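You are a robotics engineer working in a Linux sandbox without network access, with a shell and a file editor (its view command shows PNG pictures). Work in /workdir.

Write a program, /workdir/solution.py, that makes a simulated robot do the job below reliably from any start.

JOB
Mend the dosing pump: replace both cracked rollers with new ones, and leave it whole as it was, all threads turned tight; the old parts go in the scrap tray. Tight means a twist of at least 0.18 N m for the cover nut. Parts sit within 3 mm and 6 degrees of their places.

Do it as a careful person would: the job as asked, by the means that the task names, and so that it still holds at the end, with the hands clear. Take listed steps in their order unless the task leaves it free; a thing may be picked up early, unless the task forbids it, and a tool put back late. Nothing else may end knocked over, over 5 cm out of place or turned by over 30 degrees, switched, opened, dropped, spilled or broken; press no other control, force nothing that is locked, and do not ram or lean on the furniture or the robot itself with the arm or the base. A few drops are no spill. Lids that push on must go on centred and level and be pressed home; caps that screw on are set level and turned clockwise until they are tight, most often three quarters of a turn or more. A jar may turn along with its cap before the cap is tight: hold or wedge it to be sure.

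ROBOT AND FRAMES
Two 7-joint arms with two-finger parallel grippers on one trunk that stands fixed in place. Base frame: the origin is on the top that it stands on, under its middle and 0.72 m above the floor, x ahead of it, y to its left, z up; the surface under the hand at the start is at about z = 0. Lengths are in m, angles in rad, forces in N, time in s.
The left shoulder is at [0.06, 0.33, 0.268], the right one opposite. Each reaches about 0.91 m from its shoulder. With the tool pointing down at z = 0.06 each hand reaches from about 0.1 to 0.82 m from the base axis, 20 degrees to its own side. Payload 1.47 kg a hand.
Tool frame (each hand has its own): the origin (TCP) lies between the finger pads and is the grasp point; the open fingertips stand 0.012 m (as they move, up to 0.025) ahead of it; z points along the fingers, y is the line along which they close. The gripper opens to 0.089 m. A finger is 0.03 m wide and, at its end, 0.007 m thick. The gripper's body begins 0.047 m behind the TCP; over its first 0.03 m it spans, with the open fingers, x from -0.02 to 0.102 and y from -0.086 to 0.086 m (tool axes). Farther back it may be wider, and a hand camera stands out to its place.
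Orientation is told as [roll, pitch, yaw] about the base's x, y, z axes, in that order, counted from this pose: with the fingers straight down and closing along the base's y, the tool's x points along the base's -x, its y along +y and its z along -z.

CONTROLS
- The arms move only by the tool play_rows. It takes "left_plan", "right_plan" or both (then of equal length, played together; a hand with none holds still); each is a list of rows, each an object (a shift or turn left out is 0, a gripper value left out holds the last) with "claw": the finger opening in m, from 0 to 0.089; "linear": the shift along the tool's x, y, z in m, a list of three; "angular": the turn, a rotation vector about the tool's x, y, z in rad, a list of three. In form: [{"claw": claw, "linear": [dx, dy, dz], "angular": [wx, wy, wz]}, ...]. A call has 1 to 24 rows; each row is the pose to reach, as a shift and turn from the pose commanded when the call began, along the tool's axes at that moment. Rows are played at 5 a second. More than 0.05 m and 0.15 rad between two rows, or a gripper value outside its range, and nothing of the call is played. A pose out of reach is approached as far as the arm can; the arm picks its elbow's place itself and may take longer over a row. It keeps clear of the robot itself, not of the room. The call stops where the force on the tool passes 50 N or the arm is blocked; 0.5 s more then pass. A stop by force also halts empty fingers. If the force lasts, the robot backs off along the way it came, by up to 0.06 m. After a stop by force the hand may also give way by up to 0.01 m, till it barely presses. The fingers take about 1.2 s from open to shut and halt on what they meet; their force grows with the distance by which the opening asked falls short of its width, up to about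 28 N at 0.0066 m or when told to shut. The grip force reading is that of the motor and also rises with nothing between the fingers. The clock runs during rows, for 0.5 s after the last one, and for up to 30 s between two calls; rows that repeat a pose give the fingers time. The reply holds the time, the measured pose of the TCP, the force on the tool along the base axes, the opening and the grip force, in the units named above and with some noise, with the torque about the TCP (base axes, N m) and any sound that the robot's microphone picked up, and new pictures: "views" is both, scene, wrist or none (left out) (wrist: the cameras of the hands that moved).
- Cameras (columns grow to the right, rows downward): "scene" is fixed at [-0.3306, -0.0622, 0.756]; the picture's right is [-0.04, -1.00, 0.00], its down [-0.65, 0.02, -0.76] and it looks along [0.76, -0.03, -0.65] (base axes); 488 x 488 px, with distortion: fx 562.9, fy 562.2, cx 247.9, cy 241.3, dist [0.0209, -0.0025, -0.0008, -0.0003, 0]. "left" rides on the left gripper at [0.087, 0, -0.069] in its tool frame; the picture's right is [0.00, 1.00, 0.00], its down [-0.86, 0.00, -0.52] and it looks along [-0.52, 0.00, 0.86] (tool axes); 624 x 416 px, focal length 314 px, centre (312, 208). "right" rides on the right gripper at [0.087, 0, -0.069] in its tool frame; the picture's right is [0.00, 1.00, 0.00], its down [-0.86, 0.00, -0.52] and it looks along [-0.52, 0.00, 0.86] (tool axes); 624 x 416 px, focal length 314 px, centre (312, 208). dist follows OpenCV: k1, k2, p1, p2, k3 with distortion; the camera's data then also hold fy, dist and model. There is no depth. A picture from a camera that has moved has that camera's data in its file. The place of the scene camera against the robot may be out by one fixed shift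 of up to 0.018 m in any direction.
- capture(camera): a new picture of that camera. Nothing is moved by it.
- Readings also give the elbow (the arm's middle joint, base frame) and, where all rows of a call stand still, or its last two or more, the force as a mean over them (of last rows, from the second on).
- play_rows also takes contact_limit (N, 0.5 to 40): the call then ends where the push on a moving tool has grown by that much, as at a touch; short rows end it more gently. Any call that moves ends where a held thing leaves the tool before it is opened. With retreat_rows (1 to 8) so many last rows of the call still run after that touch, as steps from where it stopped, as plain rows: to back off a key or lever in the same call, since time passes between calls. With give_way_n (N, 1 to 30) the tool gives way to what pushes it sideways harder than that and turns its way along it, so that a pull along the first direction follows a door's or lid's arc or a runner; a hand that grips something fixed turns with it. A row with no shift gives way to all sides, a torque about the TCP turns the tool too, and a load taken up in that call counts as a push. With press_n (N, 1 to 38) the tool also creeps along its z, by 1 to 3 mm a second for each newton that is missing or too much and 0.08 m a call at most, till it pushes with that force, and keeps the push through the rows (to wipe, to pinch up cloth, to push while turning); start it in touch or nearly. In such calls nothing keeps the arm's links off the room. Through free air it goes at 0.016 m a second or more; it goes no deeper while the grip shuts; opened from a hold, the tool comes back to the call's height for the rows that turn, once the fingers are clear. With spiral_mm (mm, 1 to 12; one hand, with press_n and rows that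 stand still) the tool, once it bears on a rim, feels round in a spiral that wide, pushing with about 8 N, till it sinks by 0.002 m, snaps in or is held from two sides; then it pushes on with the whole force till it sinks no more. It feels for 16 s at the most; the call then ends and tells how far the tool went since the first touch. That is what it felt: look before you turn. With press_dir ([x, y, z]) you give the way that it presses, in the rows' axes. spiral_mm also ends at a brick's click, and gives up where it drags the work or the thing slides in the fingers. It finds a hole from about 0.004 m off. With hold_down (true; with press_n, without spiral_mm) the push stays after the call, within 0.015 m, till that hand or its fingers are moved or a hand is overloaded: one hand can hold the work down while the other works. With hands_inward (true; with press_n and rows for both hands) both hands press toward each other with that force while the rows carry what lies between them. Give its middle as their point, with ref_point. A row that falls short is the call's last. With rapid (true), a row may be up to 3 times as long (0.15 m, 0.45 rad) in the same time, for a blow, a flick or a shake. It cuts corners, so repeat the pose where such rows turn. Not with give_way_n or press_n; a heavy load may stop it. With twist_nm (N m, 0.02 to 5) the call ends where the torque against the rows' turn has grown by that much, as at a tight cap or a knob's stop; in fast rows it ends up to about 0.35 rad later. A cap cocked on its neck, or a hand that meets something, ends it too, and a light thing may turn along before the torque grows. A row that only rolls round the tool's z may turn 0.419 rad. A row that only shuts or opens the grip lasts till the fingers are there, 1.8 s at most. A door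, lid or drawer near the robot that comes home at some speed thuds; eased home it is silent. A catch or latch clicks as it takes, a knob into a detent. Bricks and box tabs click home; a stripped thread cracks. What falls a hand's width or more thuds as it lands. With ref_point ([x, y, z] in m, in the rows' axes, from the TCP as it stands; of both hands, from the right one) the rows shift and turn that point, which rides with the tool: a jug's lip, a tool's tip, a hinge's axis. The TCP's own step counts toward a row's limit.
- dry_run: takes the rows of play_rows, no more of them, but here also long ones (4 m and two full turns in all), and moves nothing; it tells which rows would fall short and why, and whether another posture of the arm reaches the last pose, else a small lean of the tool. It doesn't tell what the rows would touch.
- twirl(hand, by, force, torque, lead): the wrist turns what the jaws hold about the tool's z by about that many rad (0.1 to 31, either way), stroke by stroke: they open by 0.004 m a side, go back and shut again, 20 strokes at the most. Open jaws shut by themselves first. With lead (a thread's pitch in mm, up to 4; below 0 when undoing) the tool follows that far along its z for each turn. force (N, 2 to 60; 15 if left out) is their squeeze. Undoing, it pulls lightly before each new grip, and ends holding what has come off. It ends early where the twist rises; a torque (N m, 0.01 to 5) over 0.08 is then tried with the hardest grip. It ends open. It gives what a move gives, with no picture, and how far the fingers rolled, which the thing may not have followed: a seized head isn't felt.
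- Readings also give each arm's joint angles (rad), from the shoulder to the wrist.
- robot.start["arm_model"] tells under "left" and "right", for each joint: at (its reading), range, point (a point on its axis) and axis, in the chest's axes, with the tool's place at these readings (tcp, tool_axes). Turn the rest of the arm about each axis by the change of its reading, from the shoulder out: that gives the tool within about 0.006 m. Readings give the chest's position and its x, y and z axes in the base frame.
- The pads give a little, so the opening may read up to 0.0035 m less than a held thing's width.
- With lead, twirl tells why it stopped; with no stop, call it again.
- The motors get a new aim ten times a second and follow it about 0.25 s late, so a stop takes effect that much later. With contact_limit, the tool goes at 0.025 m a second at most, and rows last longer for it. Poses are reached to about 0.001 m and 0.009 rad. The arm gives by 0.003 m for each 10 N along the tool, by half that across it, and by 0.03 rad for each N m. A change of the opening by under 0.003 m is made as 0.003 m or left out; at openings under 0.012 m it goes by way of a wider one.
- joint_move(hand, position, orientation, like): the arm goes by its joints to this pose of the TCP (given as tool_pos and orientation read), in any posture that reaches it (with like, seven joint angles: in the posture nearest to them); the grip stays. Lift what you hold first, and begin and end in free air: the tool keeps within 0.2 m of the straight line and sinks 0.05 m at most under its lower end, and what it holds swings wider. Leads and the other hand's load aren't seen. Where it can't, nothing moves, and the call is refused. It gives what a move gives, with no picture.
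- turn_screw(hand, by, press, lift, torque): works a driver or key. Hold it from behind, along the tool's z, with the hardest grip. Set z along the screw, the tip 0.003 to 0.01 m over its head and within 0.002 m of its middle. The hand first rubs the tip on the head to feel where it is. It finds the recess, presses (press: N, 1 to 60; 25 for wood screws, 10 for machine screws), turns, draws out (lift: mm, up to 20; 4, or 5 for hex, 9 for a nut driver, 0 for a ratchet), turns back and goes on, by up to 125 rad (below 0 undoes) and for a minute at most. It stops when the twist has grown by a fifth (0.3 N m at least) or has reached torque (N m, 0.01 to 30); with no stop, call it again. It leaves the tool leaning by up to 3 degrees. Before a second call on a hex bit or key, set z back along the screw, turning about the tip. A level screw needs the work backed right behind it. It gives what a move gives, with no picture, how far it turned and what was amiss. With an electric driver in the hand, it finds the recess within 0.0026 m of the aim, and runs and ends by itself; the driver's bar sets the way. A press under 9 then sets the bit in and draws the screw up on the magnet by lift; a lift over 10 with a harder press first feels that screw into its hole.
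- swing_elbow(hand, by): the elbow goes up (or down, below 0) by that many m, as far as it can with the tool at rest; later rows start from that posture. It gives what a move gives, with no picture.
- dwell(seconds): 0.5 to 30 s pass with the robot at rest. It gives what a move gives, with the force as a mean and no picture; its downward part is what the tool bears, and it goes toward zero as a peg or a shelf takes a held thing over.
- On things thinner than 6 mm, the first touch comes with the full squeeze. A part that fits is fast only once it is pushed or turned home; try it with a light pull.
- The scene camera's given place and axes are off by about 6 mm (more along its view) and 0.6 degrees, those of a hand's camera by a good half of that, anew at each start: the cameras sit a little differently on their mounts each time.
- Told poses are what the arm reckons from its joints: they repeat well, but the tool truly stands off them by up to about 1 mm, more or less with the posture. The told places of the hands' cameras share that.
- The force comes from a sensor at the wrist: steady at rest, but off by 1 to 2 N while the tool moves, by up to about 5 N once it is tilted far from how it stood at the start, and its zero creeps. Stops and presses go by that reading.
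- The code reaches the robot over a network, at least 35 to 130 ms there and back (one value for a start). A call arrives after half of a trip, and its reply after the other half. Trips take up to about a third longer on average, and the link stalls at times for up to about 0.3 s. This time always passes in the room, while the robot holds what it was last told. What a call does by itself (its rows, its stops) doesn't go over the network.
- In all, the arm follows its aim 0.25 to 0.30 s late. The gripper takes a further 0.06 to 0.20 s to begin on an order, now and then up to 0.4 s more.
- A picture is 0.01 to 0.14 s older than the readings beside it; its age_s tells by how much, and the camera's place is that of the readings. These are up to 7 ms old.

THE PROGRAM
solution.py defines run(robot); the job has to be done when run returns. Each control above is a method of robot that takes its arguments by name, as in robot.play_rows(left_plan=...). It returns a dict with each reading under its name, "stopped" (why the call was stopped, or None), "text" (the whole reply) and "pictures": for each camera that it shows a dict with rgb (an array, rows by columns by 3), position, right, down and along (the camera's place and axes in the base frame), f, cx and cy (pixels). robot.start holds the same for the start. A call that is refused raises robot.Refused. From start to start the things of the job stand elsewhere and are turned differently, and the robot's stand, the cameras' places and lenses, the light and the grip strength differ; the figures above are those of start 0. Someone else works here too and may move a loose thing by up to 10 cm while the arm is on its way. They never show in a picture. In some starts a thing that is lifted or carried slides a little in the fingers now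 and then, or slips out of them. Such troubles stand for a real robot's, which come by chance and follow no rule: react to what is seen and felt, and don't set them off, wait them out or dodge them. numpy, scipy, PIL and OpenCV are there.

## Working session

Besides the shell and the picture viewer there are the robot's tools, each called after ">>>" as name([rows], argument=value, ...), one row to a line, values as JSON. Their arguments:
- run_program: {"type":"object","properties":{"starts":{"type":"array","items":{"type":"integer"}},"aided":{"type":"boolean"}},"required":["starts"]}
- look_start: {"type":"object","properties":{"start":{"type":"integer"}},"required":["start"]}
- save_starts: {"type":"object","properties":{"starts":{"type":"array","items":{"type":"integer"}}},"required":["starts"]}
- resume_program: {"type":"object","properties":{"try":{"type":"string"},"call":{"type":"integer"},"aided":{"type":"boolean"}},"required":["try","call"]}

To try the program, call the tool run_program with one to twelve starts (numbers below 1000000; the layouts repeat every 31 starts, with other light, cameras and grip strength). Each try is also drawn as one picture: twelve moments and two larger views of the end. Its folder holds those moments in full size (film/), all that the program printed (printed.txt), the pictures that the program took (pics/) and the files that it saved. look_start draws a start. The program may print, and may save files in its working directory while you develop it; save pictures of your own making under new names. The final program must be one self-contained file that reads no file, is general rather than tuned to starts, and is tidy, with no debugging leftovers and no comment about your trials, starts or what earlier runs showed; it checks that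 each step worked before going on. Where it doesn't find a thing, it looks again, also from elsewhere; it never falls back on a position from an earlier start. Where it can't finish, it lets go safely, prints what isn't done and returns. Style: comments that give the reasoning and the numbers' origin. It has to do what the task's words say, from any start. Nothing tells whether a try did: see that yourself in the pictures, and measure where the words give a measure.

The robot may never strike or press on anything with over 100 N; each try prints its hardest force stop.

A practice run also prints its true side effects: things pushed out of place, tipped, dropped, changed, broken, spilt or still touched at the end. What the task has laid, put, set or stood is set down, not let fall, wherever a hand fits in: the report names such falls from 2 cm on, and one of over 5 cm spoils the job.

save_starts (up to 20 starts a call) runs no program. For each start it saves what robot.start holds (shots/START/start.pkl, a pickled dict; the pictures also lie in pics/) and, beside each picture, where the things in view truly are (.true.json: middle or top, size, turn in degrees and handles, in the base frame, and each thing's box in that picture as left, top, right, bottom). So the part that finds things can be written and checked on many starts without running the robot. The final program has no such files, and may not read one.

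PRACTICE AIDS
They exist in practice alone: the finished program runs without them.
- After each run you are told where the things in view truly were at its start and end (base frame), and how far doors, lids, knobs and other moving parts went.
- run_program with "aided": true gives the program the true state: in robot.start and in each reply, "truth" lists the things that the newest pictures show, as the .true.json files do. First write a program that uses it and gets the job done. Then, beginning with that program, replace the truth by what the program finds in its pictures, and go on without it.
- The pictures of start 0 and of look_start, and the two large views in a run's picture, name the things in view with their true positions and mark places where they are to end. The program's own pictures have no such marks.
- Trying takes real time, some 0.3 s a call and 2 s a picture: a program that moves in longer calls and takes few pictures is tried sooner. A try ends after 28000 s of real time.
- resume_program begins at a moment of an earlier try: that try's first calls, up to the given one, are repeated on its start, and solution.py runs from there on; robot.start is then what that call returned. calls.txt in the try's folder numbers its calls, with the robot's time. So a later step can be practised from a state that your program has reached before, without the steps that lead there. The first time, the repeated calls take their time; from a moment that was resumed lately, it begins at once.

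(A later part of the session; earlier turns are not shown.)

View /workdir/v/a.png

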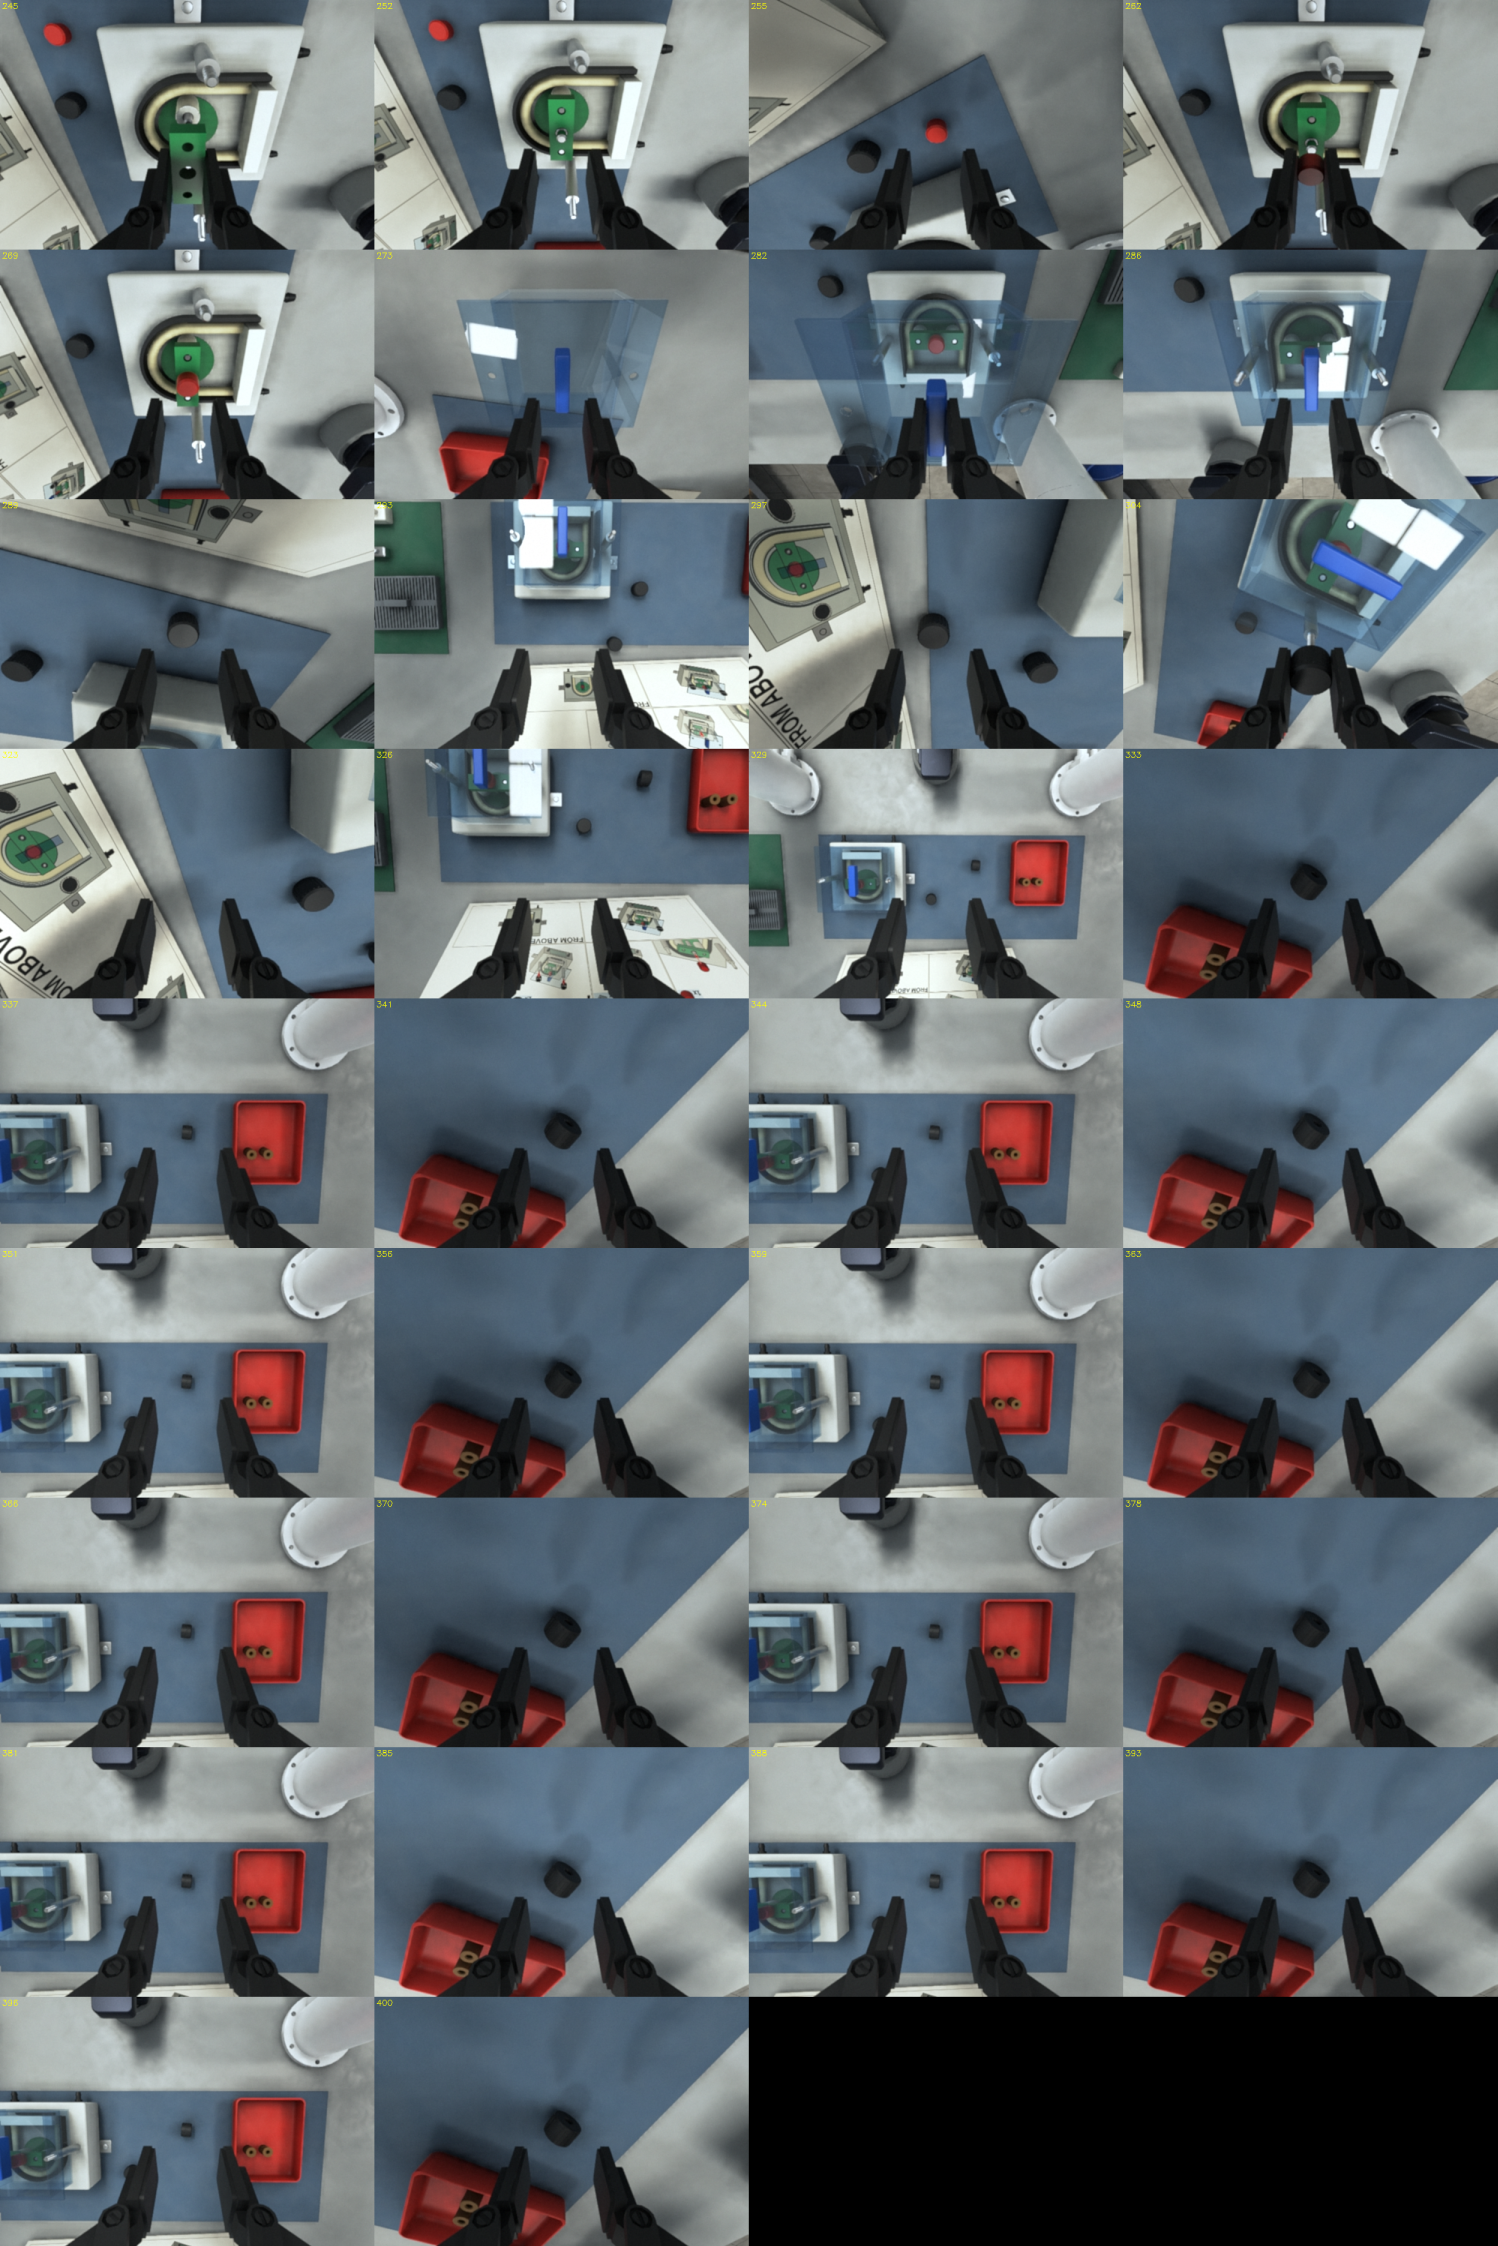

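```bash
cd /workdir && ls && cat build.sh && wc -l dev/*.py && cat dev/head.py dev/motion.py
```

```text
build.sh
dev
geo.py
lay.py
mont.py
pics
pm.py
runs
shots
show.py
solution.py
start0
t_cal.py
t_col.py
t_find.py
t_hand.py
t_lib.py
t_pump.py
tab.py
v
#!/bin/bash
# build.sh [clean] [extra.py]
cd /workdir
if [ "$1" = clean ]; then cat dev/{head,motion,vision,parts,bench,flow}.py > solution.py
else cat dev/{head,motion,vision,parts,bench,flow}.py $1 dev/debug.py > solution.py; fi
python3 -c "exec(open('solution.py').read())" && wc -l solution.py
  164 dev/bench.py
   81 dev/debug.py
   16 dev/e1.py
   27 dev/e2.py
   46 dev/e3.py
   31 dev/e4.py
  606 dev/flow.py
   25 dev/guard.py
   11 dev/head.py
   58 dev/lib0.py
    1 dev/lim.py
  195 dev/motion.py
  111 dev/parts.py
  176 dev/vision.py
 1548 total
"""Mends the dosing pump with the left hand: strips it, scraps the two cracked rollers, fits new ones and builds it up again.

Lengths are in m and in the base frame unless said otherwise. Places come from the left hand's camera,
whose mount is measured on the pump itself; sizes are those of the pump's parts and of the gripper.
"""
import re

import cv2
import numpy as np
from scipy.optimize import least_squares
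from scipy.spatial.transform import Rotation as Rot


# ---------------------------------------------------------------- the arms

WRIST_END = 2.8  # the last joint goes to 3.05 rad either way


class Failure(Exception):
    """A step that did not work and that its caller may try again or give up."""


def wrap(a):
    return (a + np.pi) % (2 * np.pi) - np.pi


def unit(angle):
    return np.array([np.cos(angle), np.sin(angle)])


def at(xy, z):
    return np.array([xy[0], xy[1], z], float)


def tool_axes(yaw, pitch=0.0, roll=0.0):
    """Tool axes (columns) for an orientation as the robot tells it."""
    return Rot.from_euler("xyz", [roll, pitch, yaw]).as_matrix() @ np.diag([-1.0, 1.0, -1.0])


class Arm:
    """One arm, moved by absolute poses (place, yaw, pitch) in the base frame."""

    def __init__(self, robot, side):
        self.robot, self.side = robot, side
        self.sign = 1 if side == "left" else -1
        self.shoulder = np.array(robot.start["arm_model"][side]["point"][0][:2], float)
        self.reply = robot.start
        self.forget_aim()

    def read(self, name):
        return np.array(self.reply[self.side + "_" + name], float)

    @property
    def pos(self):
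        return self.read("tool_pos")

    @property
    def axes(self):
        roll, pitch, yaw = self.read("orientation")
        return tool_axes(yaw, pitch, roll)

    @property
    def width(self):
        return float(self.read("grip_width"))

    @property
    def yaw(self):
        return float(self.read("orientation")[2])

    @property
    def pitch(self):
        return float(self.read("orientation")[1])

    @property
    def wrist(self):
        """The last joint's angle, mirrored for the right arm; it grows with the yaw."""
        return self.sign * float(self.read("joint angles")[6])

    def forget_aim(self):
        """Rows count from the commanded pose, which no reply tells; start again from the measured one."""
        self.aim, self.aim_axes, self.samples = self.pos, self.axes, 1

    def bearing(self, p):
        return np.arctan2(p[1] - self.shoulder[1], p[0] - self.shoulder[0])

    def wrist_for(self, p, yaw):
        """The last joint's angle (mirrored for the right arm) with the hand upright at p and the elbow up."""
        return wrap(yaw - self.bearing(p) - np.pi)

    def rows_to(self, poses, claw=None):
        """Rows for (place, axes) poses; turns of more than half a round stay continuous."""
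        rows, before = [], np.zeros(3)
        for p, axes in poses:
            turn = Rot.from_matrix(self.aim_axes.T @ axes).as_rotvec()
            size = np.linalg.norm(turn)
            if size > 1e-6:
                turn = min((turn * (1 + k * 2 * np.pi / size) for k in (0, -1, 1)),
                           key=lambda t: np.linalg.norm(t - before))
            before = turn
            rows.append({"linear": (self.aim_axes.T @ (p - self.aim)).tolist(), "angular": turn.tolist()})
            if claw is not None:
                rows[-1]["claw"] = float(np.clip(claw, 0, 0.089))
        return rows

    def path(self, stops, step, turn_step):
        """Poses along straight lines through stops of (place, yaw, pitch); yaw None keeps the heading.

        The hand turns the way round that keeps the last joint inside its range.
        """
        roll, pitch, yaw = Rot.from_matrix(self.aim_axes @ np.diag([-1.0, 1.0, -1.0])).as_euler("xyz")
        here, angles = self.aim, np.array([yaw, pitch, roll])
        wrist = self.wrist + wrap(self.wrist_for(here, yaw) - self.wrist)
        poses = []
        for p, yaw, pitch in stops:
            swing = wrap(self.bearing(p) - self.bearing(here))
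            if yaw is None:
                goal, wrist = np.array([angles[0], pitch, 0.0]), wrist - swing
            else:
                goal = np.array([angles[0] + self.wrist_for(p, yaw) - wrist + swing, pitch, 0.0])
                wrist = self.wrist_for(p, yaw)
            n = int(max(1, np.ceil(np.linalg.norm(p - here) / step), np.ceil(np.linalg.norm(goal - angles) / turn_step)))
            poses += [(here + (p - here) * k / n, tool_axes(*(angles + (goal - angles) * k / n))) for k in range(1, n + 1)]
            here, angles = p, goal
        return poses

    def short_rows(self, rows):
        """The numbers (from 1) of the rows that the arm could not follow; nothing moves."""
        try:
            text = self.robot.dry_run(**{self.side + "_plan": rows})["text"]
        except self.robot.Refused:
            return [1]
        listed = re.search(r"fall short: rows? ([^(]*)", text)
        return [int(n) for n in re.findall(r"\d+", listed.group(1))] if listed else []

    def trial(self, stops):
        """Whether the arm could follow these stops from where it is, and whether it would get to the last."""
        poses = self.path(stops, 0.1, 0.6)
        if len(poses) > 24:
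            poses = self.path(stops, 0.3, 1.5)
        short = self.short_rows(self.rows_to(poses))
        return not short, len(poses) not in short

    def send(self, rows, **options):
        self.reply = self.robot.play_rows(**{self.side + "_plan": rows}, **options)
        return self.reply["stopped"]

    def play(self, poses, claw=None, **options):
        """One call. Returns why it stopped, or None."""
        self.send(self.rows_to(poses, claw), **options)
        short = "out of reach" in self.reply["text"]
        if self.reply["stopped"] or short or "press_n" in options:
            self.forget_aim()
        else:
            # Each pose is missed by a new 0.4 mm or so: the mean miss is the error of our own aim.
            self.aim, self.aim_axes = poses[-1]
            if claw is None or claw > 0:
                self.samples = min(self.samples + 1, 5)
                self.aim = self.aim + (self.pos - self.aim) / self.samples
                miss = Rot.from_matrix(self.axes @ self.aim_axes.T).as_rotvec()
                self.aim_axes = Rot.from_rotvec(miss / self.samples).as_matrix() @ self.aim_axes
        if short:
            raise Failure("the %s arm cannot get to %s" % (self.side, np.round(poses[-1][0], 3)))
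        return self.reply["stopped"]

    def follow(self, stops, claw=None, step=0.035, **options):
        poses = self.path(stops, step, 0.14)
        for k in range(0, len(poses), 24):
            stopped = self.play(poses[k:k + 24], claw, **options)
            if stopped:
                return stopped
        return None

    def move(self, p, yaw=None, pitch=0.0, **options):
        return self.follow([(np.array(p, float), yaw, pitch)], **options)

    def grip(self, width):
        """Sets the opening with the hand at rest."""
        self.send([{"claw": float(np.clip(width, 0, 0.089))}])
        return self.width

    def press(self, force, rows, **options):
        """Pushes along the fingers with that force for so many rows."""
        self.send([{}] * rows, press_n=force, **options)
        self.forget_aim()

    @staticmethod
    def roll_rows(angle, lead, step):
        count = max(1, int(np.ceil(abs(angle) / step)))
        return [{"angular": [0, 0, a], "linear": [0, 0, lead * a / (2 * np.pi)]} for a in np.linspace(0, angle, count + 1)[1:].tolist()]

    def roll(self, angle, lead=0.0, **options):
        """Turns clockwise about the fingers' axis and follows a thread of that lead. Returns the angle made."""
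        rows, wrist = self.roll_rows(angle, lead, 0.41), self.wrist
        if self.send(rows, **options) or "out of reach" in self.reply["text"]:
            self.forget_aim()
            return wrist - self.wrist
        self.aim = self.aim + self.aim_axes @ rows[-1]["linear"]
        self.aim_axes = self.aim_axes @ Rot.from_rotvec(rows[-1]["angular"]).as_matrix()
        return angle

    def free_roll(self, way):
        """How far the hand could roll from here, clockwise for way 1, before the wrist ends or the robot is in the way."""
        angle = way * max(WRIST_END + way * self.wrist, 0.01)
        rows = self.roll_rows(angle, 0.0, 0.25)
        short = self.short_rows(rows)
        return angle * max(min(short) - 2, 0) / len(rows) if short else angle
```

```bash
cd /workdir && cat dev/vision.py dev/parts.py
```

```text
# ---------------------------------------------------------------- pictures

def turned(yaw):
    c, s = np.cos(yaw), np.sin(yaw)
    return np.array([[c, -s, 0], [s, c, 0], [0, 0, 1.0]])


def circle(radius, z, n=36):
    a = np.arange(n) * 2 * np.pi / n
    return np.column_stack([radius * np.cos(a), radius * np.sin(a), np.full(n, z)])


def cylinder(radius, height, bevel=0.001):
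    """Rim points of an upright cylinder whose top centre is the origin."""
    return np.vstack([circle(radius - bevel, 0), circle(radius, -bevel), circle(radius, -height)])


def block(half_x, half_y, height, bevel=0.001):
    """Corner points of a block whose top centre is the origin."""
    signs = [(1, 1), (1, -1), (-1, -1), (-1, 1)]
    layers = [(bevel, bevel, 0.0)] + [(a, b, z) for z in (-bevel, -height) for a, b in ((bevel, 0), (0, bevel))]
    return np.array([[sx * (half_x - a), sy * (half_y - b), z] for a, b, z in layers for sx, sy in signs])


def disc(radius):
    return cv2.getStructuringElement(cv2.MORPH_ELLIPSE, (2 * radius + 1,) * 2)


def blurred(image, sigma):
    return cv2.GaussianBlur(image, (0, 0), sigma)


# Edges are sought in differences of channels: blur moves no edge in these.
TINTS = {"dark": (-1 / 3, -1 / 3, -1 / 3), "white": (1 / 3, 1 / 3, 1 / 3), "red": (1, -0.5, -0.5),
         "green": (-0.5, 1, -0.5), "blue": (-0.5, -0.5, 1), "brown": (0, 1, -1)}


def white_balance(picture):
    """Channel gains that take the cast out: what is bright here (bench, card, robot) is grey or white."""
    rgb = np.asarray(picture["rgb"], np.float32)[::4, ::4, :3].reshape(-1, 3)
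    rgb = rgb[rgb.max(1) < 250] + 1
    bright = rgb[rgb.min(1) > np.percentile(rgb.min(1), 55)]
    return (1 / np.median(bright / bright.mean(1, keepdims=True), axis=0)).astype(np.float32)


class View:
    """A picture of the hand's camera. `mount` (shift and turn, camera axes) corrects the told camera pose."""

    def __init__(self, picture, gains, mount, fingers=()):
        self.rgb = np.asarray(picture["rgb"], np.float32)[..., :3] * gains
        self.told_place = np.array(picture["position"], float)
        self.told_axes = Rot.from_matrix(np.column_stack([picture[k] for k in ("right", "down", "along")])).as_matrix()
        self.focal = float(picture["f"])
        self.centre = np.array([picture["cx"], picture["cy"]], float)
        self.set_mount(mount)
        self.open = ~self.covered(fingers, 4)

    def set_mount(self, mount):
        self.place = self.told_place + self.told_axes @ mount[:3]
        self.axes = self.told_axes @ Rot.from_rotvec(mount[3:]).as_matrix()

    def project(self, points):
        local = (np.asarray(points, float) - self.place) @ self.axes
        return local[..., :2] / np.maximum(local[..., 2:], 0.01) * self.focal + self.centre

    def on_plane(self, pixel, z):
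        """Where the rays through these pixels meet the level plane at height z."""
        flat = (np.asarray(pixel, float) - self.centre) / self.focal
        ray = np.concatenate([flat, np.ones_like(flat[..., :1])], -1) @ self.axes.T
        return self.place + ray * (z - self.place[2]) / np.minimum(ray[..., 2:], -1e-3)

    def inside(self, pixel, border=2):
        rows, columns = self.rgb.shape[:2]
        return ((pixel >= border) & (pixel <= np.array([columns, rows]) - 1 - border)).all(-1)

    def covered(self, bodies, margin):
        """The mask of the pixels that these convex bodies (arrays of points) cover."""
        mask = np.zeros(self.rgb.shape[:2], np.uint8)
        for points in bodies:
            hull = cv2.convexHull(self.project(points).round().astype(np.int32))
            cv2.fillConvexPoly(mask, hull, 1)
            cv2.polylines(mask, [hull], True, 1, 2 * margin + 1)
        return mask > 0

    def sample(self, image, pixel):
        """The image's values at pixels given as an array of (rows, columns, 2); 0 outside of it."""
        return cv2.remap(image.astype(np.float32), np.clip(pixel, -1e4, 1e4).astype(np.float32), None, cv2.INTER_LINEAR)

    def at_points(self, image, points):
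        return self.sample(image, self.project(np.reshape(points, (1, -1, 3))))[0]

    def tint(self, name):
        return self.rgb @ np.array(TINTS[name], np.float32)

    def mask(self, colour):
        """The pixels of a colour, by ratios of channels, so that the exposure does not matter.

        Blue to green is 2 on the handle and 1.2 on the mat; red to green is 3.4 on cap and tray
        and 1.6 on an old roller; a nut has half the blue of the mat or bench round it.
        """
        r, g, b = np.moveaxis(blurred(self.rgb, 0.8) + 3, -1, 0)
        if colour == "dark":
            small = cv2.resize(np.clip(b, 0, 255).astype(np.uint8), None, fx=0.125, fy=0.125, interpolation=cv2.INTER_AREA)
            around = cv2.resize(cv2.medianBlur(small, 21), b.shape[::-1])
            return (b < 0.7 * around) & (b < 1.3 * r) & (r < 1.3 * b) & (g < 1.3 * r)
        return {"blue": (b > 1.6 * g) & (b > 2.2 * r),
                "red": (r > 2 * g) & (r > 2 * b),
                "green": (g > 1.5 * r) & (g > 1.25 * b),
                "brown": (r > 1.25 * g) & (r < 2.4 * g) & (g > 1.2 * b),
                "mat": (b > 1.22 * r) & (b < 2.2 * r) & (b > 1.08 * g) & (g > r),
                "white": (b < 1.2 * r) & (r < 1.2 * b) & (g < 1.15 * r) & (r < 1.15 * g)}[colour]

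    def bare_bench(self):
        """The pixels that look like bare mat or top, and those of them that surely are: they border on the mat.

        Shadows change by under 3 % a pixel, edges by more. A white card is half again as bright as the top.
        """
        light = blurred(self.tint("white"), 1.3) + 10
        smooth = self.open & (cv2.dilate(np.hypot(*np.gradient(np.log(light))), disc(1)) < 0.03)
        mat = cv2.morphologyEx((self.mask("mat") & smooth).astype(np.uint8), cv2.MORPH_OPEN, disc(3)) > 0
        grey = self.mask("white") & smooth & (light < 255)
        border = grey & (cv2.dilate(mat.astype(np.uint8), disc(14)) > 0)
        if not border.any():
            return mat | grey, mat
        grey &= light < 1.25 * np.median(light[border])
        labels = cv2.connectedComponents(grey.astype(np.uint8), connectivity=4)[1]
        touch = np.bincount(labels[border & grey], minlength=labels.max() + 1)
        return mat | grey, mat | (grey & (touch[labels] > 30))

    def blobs(self, mask, least):
        """Pixel lists (column, row) of the mask's connected patches, largest first."""
        _, labels, stats, _ = cv2.connectedComponentsWithStats((mask & self.open).astype(np.uint8))
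        order = [k for k in 1 + np.argsort(-stats[1:, 4]) if stats[k, 4] >= least]
        return [np.argwhere(labels == k)[:, ::-1].astype(float) for k in order[:25]]


OUTLINE_POINTS = 80


def outline_edges(view, shape, place, axes, tint, reach):
    """Looks for the edge of a convex shape up to `reach` pixels from where it should be.

    Returns the outline's points (in the shape's frame), the pixels found for them, the outward
    normals, and how many of the outline's points were in sight.
    """
    pixel = view.project(place + shape @ axes.T)
    hull = cv2.convexHull(pixel.astype(np.float32), returnPoints=False)[:, 0]
    corners = pixel[hull]
    sides = np.roll(corners, -1, 0) - corners
    lengths = np.linalg.norm(sides, axis=1) + 1e-9
    ends = np.cumsum(lengths)
    along = (np.arange(OUTLINE_POINTS) + 0.5) * ends[-1] / OUTLINE_POINTS
    side = np.searchsorted(ends, along)
    share = ((along - ends[side] + lengths[side]) / lengths[side])[:, None]
    points = shape[hull[side]] * (1 - share) + shape[np.roll(hull, -1)[side]] * share
    normals = sides[side][:, ::-1] * [1, -1] / lengths[side, None]
    start = view.project(place + points @ axes.T)
    normals *= np.sign(((start - corners.mean(0)) * normals).sum(1))[:, None]
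    steps = np.arange(-reach - 1.5, reach + 1.51, 0.5)
    profile = view.sample(blurred(view.tint(tint), 0.7), start[:, None] + steps[None, :, None] * normals[:, None])
    fall = profile[:, :-4] - profile[:, 4:]
    steps = steps[2:-2]
    # Of two edges on a line the nearer one wins unless the other is far stronger.
    best = np.clip(np.argmax(fall * np.exp(-0.5 * (steps / reach) ** 2), axis=1), 1, len(steps) - 2)
    a, b, c = (fall[np.arange(len(best)), best + k] for k in (-1, 0, 1))
    offset = steps[best] + 0.5 * np.clip(0.5 * (a - c) / np.minimum(a - 2 * b + c, -1e-3), -1, 1)
    in_sight = view.inside(start, reach + 2) & (view.sample(view.open, start[None])[0] > 0.5)
    good = in_sight & (b > max(4.0, 0.2 * np.percentile(b, 70)))
    return points[good], (start + offset[:, None] * normals)[good], normals[good], in_sight.sum()


def edge_misses(view, edges, place, axes):
    points, pixel, normals, _ = edges
    return ((view.project(place + points @ axes.T) - pixel) * normals).sum(1)


# ---------------------------------------------------------------- the parts and how they are found

TIP = 0.025  # how far the nearly shut fingertips stand ahead of the TCP
MAT = 0.003  # the mat's thickness


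class Kind:
    """A kind of thing. Its place is the centre of its top, its heading that of its length.

    half: half length and width of what is seen and gripped (one number: a radius); height: of that;
    hold: the TCP's height over the top in a grip; base: half length, half width and height of a
    body under it. The sizes are those of this pump model, in m.
    """

    def __init__(self, colour, half, height, hold=0.0, base=None, bore=None):
        self.colour, self.height, self.hold, self.base = colour, height, hold, base
        self.round = np.isscalar(half)
        self.half = np.broadcast_to(half, 2).astype(float)
        self.width = 2 * self.half[1]
        self.tall = height + (base[2] if base else 0)
        self.radius = half if self.round else float(np.hypot(*(base or half)[:2]))
        self.shape = cylinder(half, height) if self.round else block(*half, height)
        # A white roller's side has the grey of the bench; its top and its bore always stand out.
        self.outlines = [(circle(half, 0), colour), (circle(bore, 0), "dark")] if bore else [(self.shape, colour)]


# Each hold leaves the fingertips 1 to 3 mm over what lies under the part or, for a roller, beside it.
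NUT = Kind("dark", 0.013, 0.018, hold=0.010)
COVER = Kind("blue", (0.0275, 0.006), 0.016, hold=0.012, base=(0.063, 0.074, 0.058))
CAP = Kind("red", 0.009, 0.013, hold=0.014)
BAR = Kind("green", (0.030, 0.010), 0.010, hold=0.0165)
OLD_ROLLER = Kind("brown", 0.009, 0.024, hold=0.0125)
NEW_ROLLER = Kind("white", 0.009, 0.024, hold=0.0125, bore=0.0038)
TRAY = Kind("red", (0.075, 0.060), 0.030)


class Sighting:
    """Where a thing was seen; share is the part of its outline that lay on an edge of the picture."""

    def __init__(self, top, yaw, share):
        self.top, self.yaw, self.share = top, yaw, share


def settle(view, kind, top, yaw, reaches=(7, 4, 3)):
    """Slides and turns the model on its level until its outlines lie on the picture's edges."""
    x = np.array([top[0], top[1], yaw] + [0.0] * len(kind.outlines))
    start = x.copy()
    for reach in reaches:
        edges = [outline_edges(view, shape, at(x, top[2]), turned(x[2]), tint, reach) for shape, tint in kind.outlines]

        def misses(x):
            # Each outline may be a little fat or thin all round; weak pulls fix what the edges leave free.
            found = [edge_misses(view, e, at(x, top[2]), turned(x[2])) + fat for e, fat in zip(edges, x[3:])]
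            return np.concatenate(found + [(x[:2] - start[:2]) * 30, (x[2:3] - yaw) * (1e3 if kind.round else 1), x[3:] * 2])

        fit = least_squares(misses, x, loss="soft_l1", f_scale=reach / 6, x_scale=[1e-3, 1e-3, 1e-2] + [1] * len(edges))
        x = fit.x
    share = (np.abs(fit.fun[:-len(x)]) < 1.0).sum() / sum(max(e[3], 0.5 * OUTLINE_POINTS) for e in edges)
    return Sighting(at(x, top[2]), x[2], share)


def floor_under(view, kind, place):
    """The height of what a thing stands on, by the colour round its foot: the blue mat or the bench."""
    ring = at(place, 0) + circle(kind.radius + 0.008, 0)
    mat, grey = (view.at_points(view.mask(colour), ring).sum() for colour in ("mat", "white"))
    return MAT if mat > 0.7 * grey else 0.0


def ring_places(view):
    """Where a white ring of a roller's size, with a dark bore and darker round it, lies at a roller's height."""
    top = NEW_ROLLER.tall + MAT / 2
    steps = np.arange(-0.33, 0.33, 0.001)
    middle = view.on_plane(view.centre - [0, 60], top)
    grid = np.dstack(np.meshgrid(middle[0] + steps, middle[1] + steps, [top]))
    pixel = view.project(grid)
    light = np.log(blurred(view.sample(view.tint("white"), pixel), 0.8) + 10)
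    around = lambda radius: np.sort([np.roll(light, tuple(np.round(p[:2]).astype(int)), (0, 1)) for p in circle(radius, 0, 12)], axis=0)
    ring, outside = around(6.3), around(13)
    score = np.minimum(0.5 * (ring[1] - blurred(light, 1.0)), ring[4] - outside[8])
    score[view.sample(view.open & view.mask("white"), pixel) < 0.5] = 0
    peaks = (score > 0.04) & (score == cv2.dilate(score, np.ones((15, 15), np.uint8))) & view.inside(pixel, 6)
    return grid[peaks][np.argsort(-score[peaks])][:8]


def sightings(view, kind):
    """All things of a kind that stand on the bench in this picture."""
    guesses = []
    if kind is NEW_ROLLER:
        guesses = [(place, 0.0) for place in ring_places(view)]
    else:
        top = kind.tall + MAT / 2
        for pixels in view.blobs(view.mask(kind.colour), 25):
            flat = view.on_plane(pixels, top - kind.height / 2)[:, :2]
            box = cv2.boxPoints(cv2.minAreaRect((flat * 1000).astype(np.float32))) / 1000
            length = max(box[1] - box[0], box[2] - box[1], key=np.linalg.norm)
            place, yaw = at(box.mean(0), top), np.arctan2(length[1], length[0])
            area = cv2.contourArea(cv2.convexHull(view.project(place + kind.shape @ turned(yaw).T).astype(np.float32)))
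            if 0.5 * area < len(pixels) < 1.5 * area:
                guesses.append((place, yaw))
    found = []
    for place, yaw in guesses:
        # A pixel covers more ground from afar; the search must not jump to the next edge of a small thing.
        pixels_across = kind.width * view.focal / np.linalg.norm(place - view.place)
        reaches = np.clip(pixels_across * np.array([0.12, 0.07, 0.04]), 2, 10)
        top = view.on_plane(view.project(place), kind.tall + floor_under(view, kind, place))
        seen = settle(view, kind, top, yaw, reaches)
        if seen.share > (0.8 if kind is NEW_ROLLER else 0.55):  # bolts and print make 0.75 of a roller's outline
            found.append(seen)
    return found
```

```bash
cd /workdir && cat dev/bench.py
```

```text
# ---------------------------------------------------------------- the pump

class Pump:
    """The pump's frame: its origin lies between the studs, u runs along them and v toward the closed end."""

    STUD, ROTOR, PIN = 0.062, 0.010, 0.0205  # the studs' u, the rotor's v, the roller pins' u
    # The fixed pieces as (u, v, half length, half width, top): housing, feet, hose tails, tube with its wall, rotor.
    PIECES = [(0, 0, 0.077, 0.074, 0.051), (0, 0, 0.100, 0.012, 0.012), (0, -0.083, 0.058, 0.010, 0.032),
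              (0, 0.002, 0.046, 0.055, 0.075), (0, ROTOR, 0.024, 0.004, 0.096),
              (-STUD, 0, 0.006, 0.006, 0.121), (STUD, 0, 0.006, 0.006, 0.121)]

    def __init__(self, place, yaw):
        self.place, self.yaw = np.array(place[:2], float), float(yaw)

    def point(self, u, v, z):
        return at(self.place + u * unit(self.yaw) + v * unit(self.yaw + np.pi / 2), z)

    def local(self, p):
        return (np.asarray(p)[..., :2] - self.place) @ turned(self.yaw)[:2, :2]

    def marks(self):
        """What shows best on the closed pump, as (kind, top, heading): the two nuts and the cover's handle."""
        return [(NUT, self.point(-self.STUD, 0, 0.127), 0.0), (NUT, self.point(self.STUD, 0, 0.127), 0.0),
                (COVER, self.point(0, 0, 0.125), self.yaw + np.pi / 2)]

    def facing(self, views):
        """Above 0 if the frame is the right way round: the black wall bends at +v, the white tube block lies at -v."""
        wall = [(0.044 * np.cos(a), self.ROTOR + 0.044 * np.sin(a), 0.0615) for a in np.linspace(0.6, np.pi - 0.6, 15)]
        tube_block = [(u, -0.0455, 0.075) for u in np.linspace(-0.034, 0.034, 15)]
        score = 0.0
        for view in views:
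            light = np.log(view.tint("white") + 10)
            for points, sign in ((wall, -1), (tube_block, 1)):
                sides = [np.array([self.point(u, way * v, z) for u, v, z in points]) for way in (1, -1)]
                if all(view.inside(view.project(side)).all() for side in sides):
                    # Glare on the cover only brightens, so the darker part of the line tells.
                    here, opposite = (np.percentile(view.at_points(light, side), 30) for side in sides)
                    score += sign * (here - opposite)
        return score


def fit_pump(views, pump, mount, mount_play, reaches):
    """Fits the pump's frame, and the camera's mount within `mount_play` times its usual error, to the marks' outlines.

    Seen from opposite sides, an error of the mount shifts the pump in opposite ways; so the two can be told apart.
    Returns the pump, the mount and the least share of a mark's outline that was found.
    """
    x = np.concatenate([pump.place, [pump.yaw], mount, [0.0, 0.0]])
    spread = mount_play * np.array([0.003] * 3 + [0.006] * 3)
    for reach in reaches:
        edges = []
        for view in views:
            view.set_mount(x[3:9])
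            edges.append([outline_edges(view, kind.shape, top, turned(yaw), kind.colour, reach)
                          for kind, top, yaw in Pump(x, x[2]).marks()])

        def by_mark(x):
            for view in views:
                view.set_mount(x[3:9])
            return [np.concatenate([edge_misses(view, found[k], top, turned(yaw)) for view, found in zip(views, edges)])
                    + x[9 + (kind is COVER)] for k, (kind, top, yaw) in enumerate(Pump(x, x[2]).marks())]

        x = least_squares(lambda x: np.concatenate(by_mark(x) + [2 * (x[3:9] - mount) / spread, x[9:]]), x, loss="soft_l1",
                          f_scale=reach / 6, x_scale=[1e-3, 1e-3, 1e-2, *spread / 3, 1, 1]).x
    share = min((np.abs(misses) < 1.5).sum() for misses in by_mark(x)) / (OUTLINE_POINTS * len(views))
    return Pump(x, x[2]), x[3:9], share


def spot_pump(view):
    """The closed pump, roughly and perhaps the wrong way round: a blue handle with a black nut on either side."""
    for pixels in view.blobs(view.mask("blue"), 60)[:3]:
        flat = view.on_plane(pixels, 0.117)[:, :2]
        spreads, ways = np.linalg.eigh(np.cov(flat.T))
        if not 0.04 < np.sqrt(12 * spreads[1]) < 0.08:  # the length of a strip with that spread
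            continue
        light = blurred(view.rgb[..., 2], 3)
        guesses = [Pump(flat.mean(0), np.arctan2(ways[1, 0], ways[0, 0]) + d) for d in np.linspace(-0.4, 0.4, 17)]
        guess = min(guesses, key=lambda p: view.at_points(light, [p.point(u, 0, 0.12) for u in (-p.STUD, p.STUD)]).sum())
        pump, _, share = fit_pump([view], guess, np.zeros(6), 0.3, (7, 4, 3))
        if share > 0.45:
            return pump
    return None


# ---------------------------------------------------------------- what is in the way

def finger_rings(opening, side):
    """Cross-sections of a finger in the tool frame, from its tip up to the gripper's body, as the hand's camera shows them."""
    levels = [(TIP, 0.015, 0.008), (0.008, 0.015, 0.012), (-0.008, 0.016, 0.018), (-0.025, 0.018, 0.026), (-0.047, 0.02, 0.048)]
    return [np.array([[x, side * (opening / 2 + y), z] for x in (-half, 0, half) for y in (0, thick)]) for z, half, thick in levels]


def finger_bodies(opening):
    """The fingers as convex pieces, in the tool frame."""
    return [np.vstack(rings[k:k + 2]) for rings in (finger_rings(opening, side) for side in (-1, 1)) for k in range(4)]


def hand_points(opening, load=None):
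    """Points on the outside of the hand, and of the kind of part that it holds, in the tool frame."""
    body = [[x, y, -0.047] for x in (-0.025, 0, 0.025) for y in np.linspace(-0.07, 0.07, 9)]
    camera = [[x, y, z] for x, z in [(0.045, -0.05), (0.06, -0.052), (0.075, -0.055), (0.09, -0.055), (0.102, -0.056), (0.115, -0.08)]
              for y in (-0.022, -0.008, 0.008, 0.022)]
    points = finger_rings(opening, -1) + finger_rings(opening, 1) + [body, camera, circle(0.05, -0.12, 12), circle(0.06, -0.2, 12)]
    if load:
        half = load.base or load.half
        points.append([[x * half[0], y * half[1], load.hold + load.tall] for x in np.linspace(-1, 1, 5) for y in np.linspace(-1, 1, 5)])
    return np.vstack(points)


class Solid:
    """An upright block with rounded corners that reaches from the bench up to `top`."""

    def __init__(self, top, yaw, half, rounding=0.0):
        self.top, self.yaw, self.half, self.rounding = np.array(top, float), yaw, np.array(half[:2], float), rounding

    def beside(self, points):
        """Level distance of points from its sides; below 0 inside."""
        out = np.abs((points[..., :2] - self.top[:2]) @ turned(self.yaw)[:2, :2]) - self.half + self.rounding
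        return np.linalg.norm(np.maximum(out, 0), axis=-1) + np.minimum(out.max(-1), 0) - self.rounding

    def distance(self, points):
        beside, above = self.beside(points), points[..., 2] - self.top[2]
        return np.hypot(np.maximum(beside, 0), np.maximum(above, 0)) + np.minimum(np.maximum(beside, above), 0)

    def corners(self):
        return self.top + block(*self.half, self.top[2], 0) @ turned(self.yaw).T


class BenchMap:
    """The bench round the robot in 5 mm cells: where it was seen bare, and where something unknown stands."""

    CELL, LOW, HIGH = 0.005, np.array([-0.2, -0.7]), np.array([0.9, 0.8])

    def __init__(self, views, solids):
        xs, ys = (np.arange(low, high, self.CELL) for low, high in zip(self.LOW, self.HIGH))
        self.cells = np.dstack(np.meshgrid(xs, ys, [0.0]))
        seen, plain, bare = np.zeros((3,) + self.cells.shape[:2], bool)
        for view in views:
            pixel = view.project(self.cells)
            sight = view.open & ~view.covered([solid.corners() for solid in solids], 5)
            valid = view.inside(pixel, 5) & (view.sample(sight, pixel) > 0.9)
            valid &= np.linalg.norm(self.cells - view.place, axis=2) < 0.7
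            seen |= valid
            for cells, pixels in zip((plain, bare), view.bare_bench()):
                cells |= valid & (view.sample(pixels, pixel) > 0.9)
        # Thin lines, as the mat's edge, and specks are no obstacle.
        self.unknown = cv2.morphologyEx((seen & ~plain).astype(np.uint8), cv2.MORPH_OPEN, disc(4)) > 0
        self.even_room = self.depth(bare)
        self.room = self.depth(cv2.morphologyEx(bare.astype(np.uint8), cv2.MORPH_CLOSE, disc(4)) > 0)
        self.in_unknown = self.depth(self.unknown) - self.depth(~self.unknown)

    def depth(self, mask):
        return cv2.distanceTransform(mask.astype(np.uint8), cv2.DIST_L2, 5) * self.CELL

    def look_up(self, image, points):
        index = np.round((np.asarray(points)[..., :2] - self.LOW) / self.CELL).astype(int)
        return image[np.clip(index[..., 1], 0, image.shape[0] - 1), np.clip(index[..., 0], 0, image.shape[1] - 1)]

    def distance(self, points):
        """Distance from unknown things, taken to rise twice as steeply as they go in (a propped card: 1.4) up to 0.28 m."""
        height = points[..., 2] - 0.02
        return np.maximum((height - 2 * self.look_up(self.in_unknown, points)) / np.sqrt(5), height - 0.26)
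```

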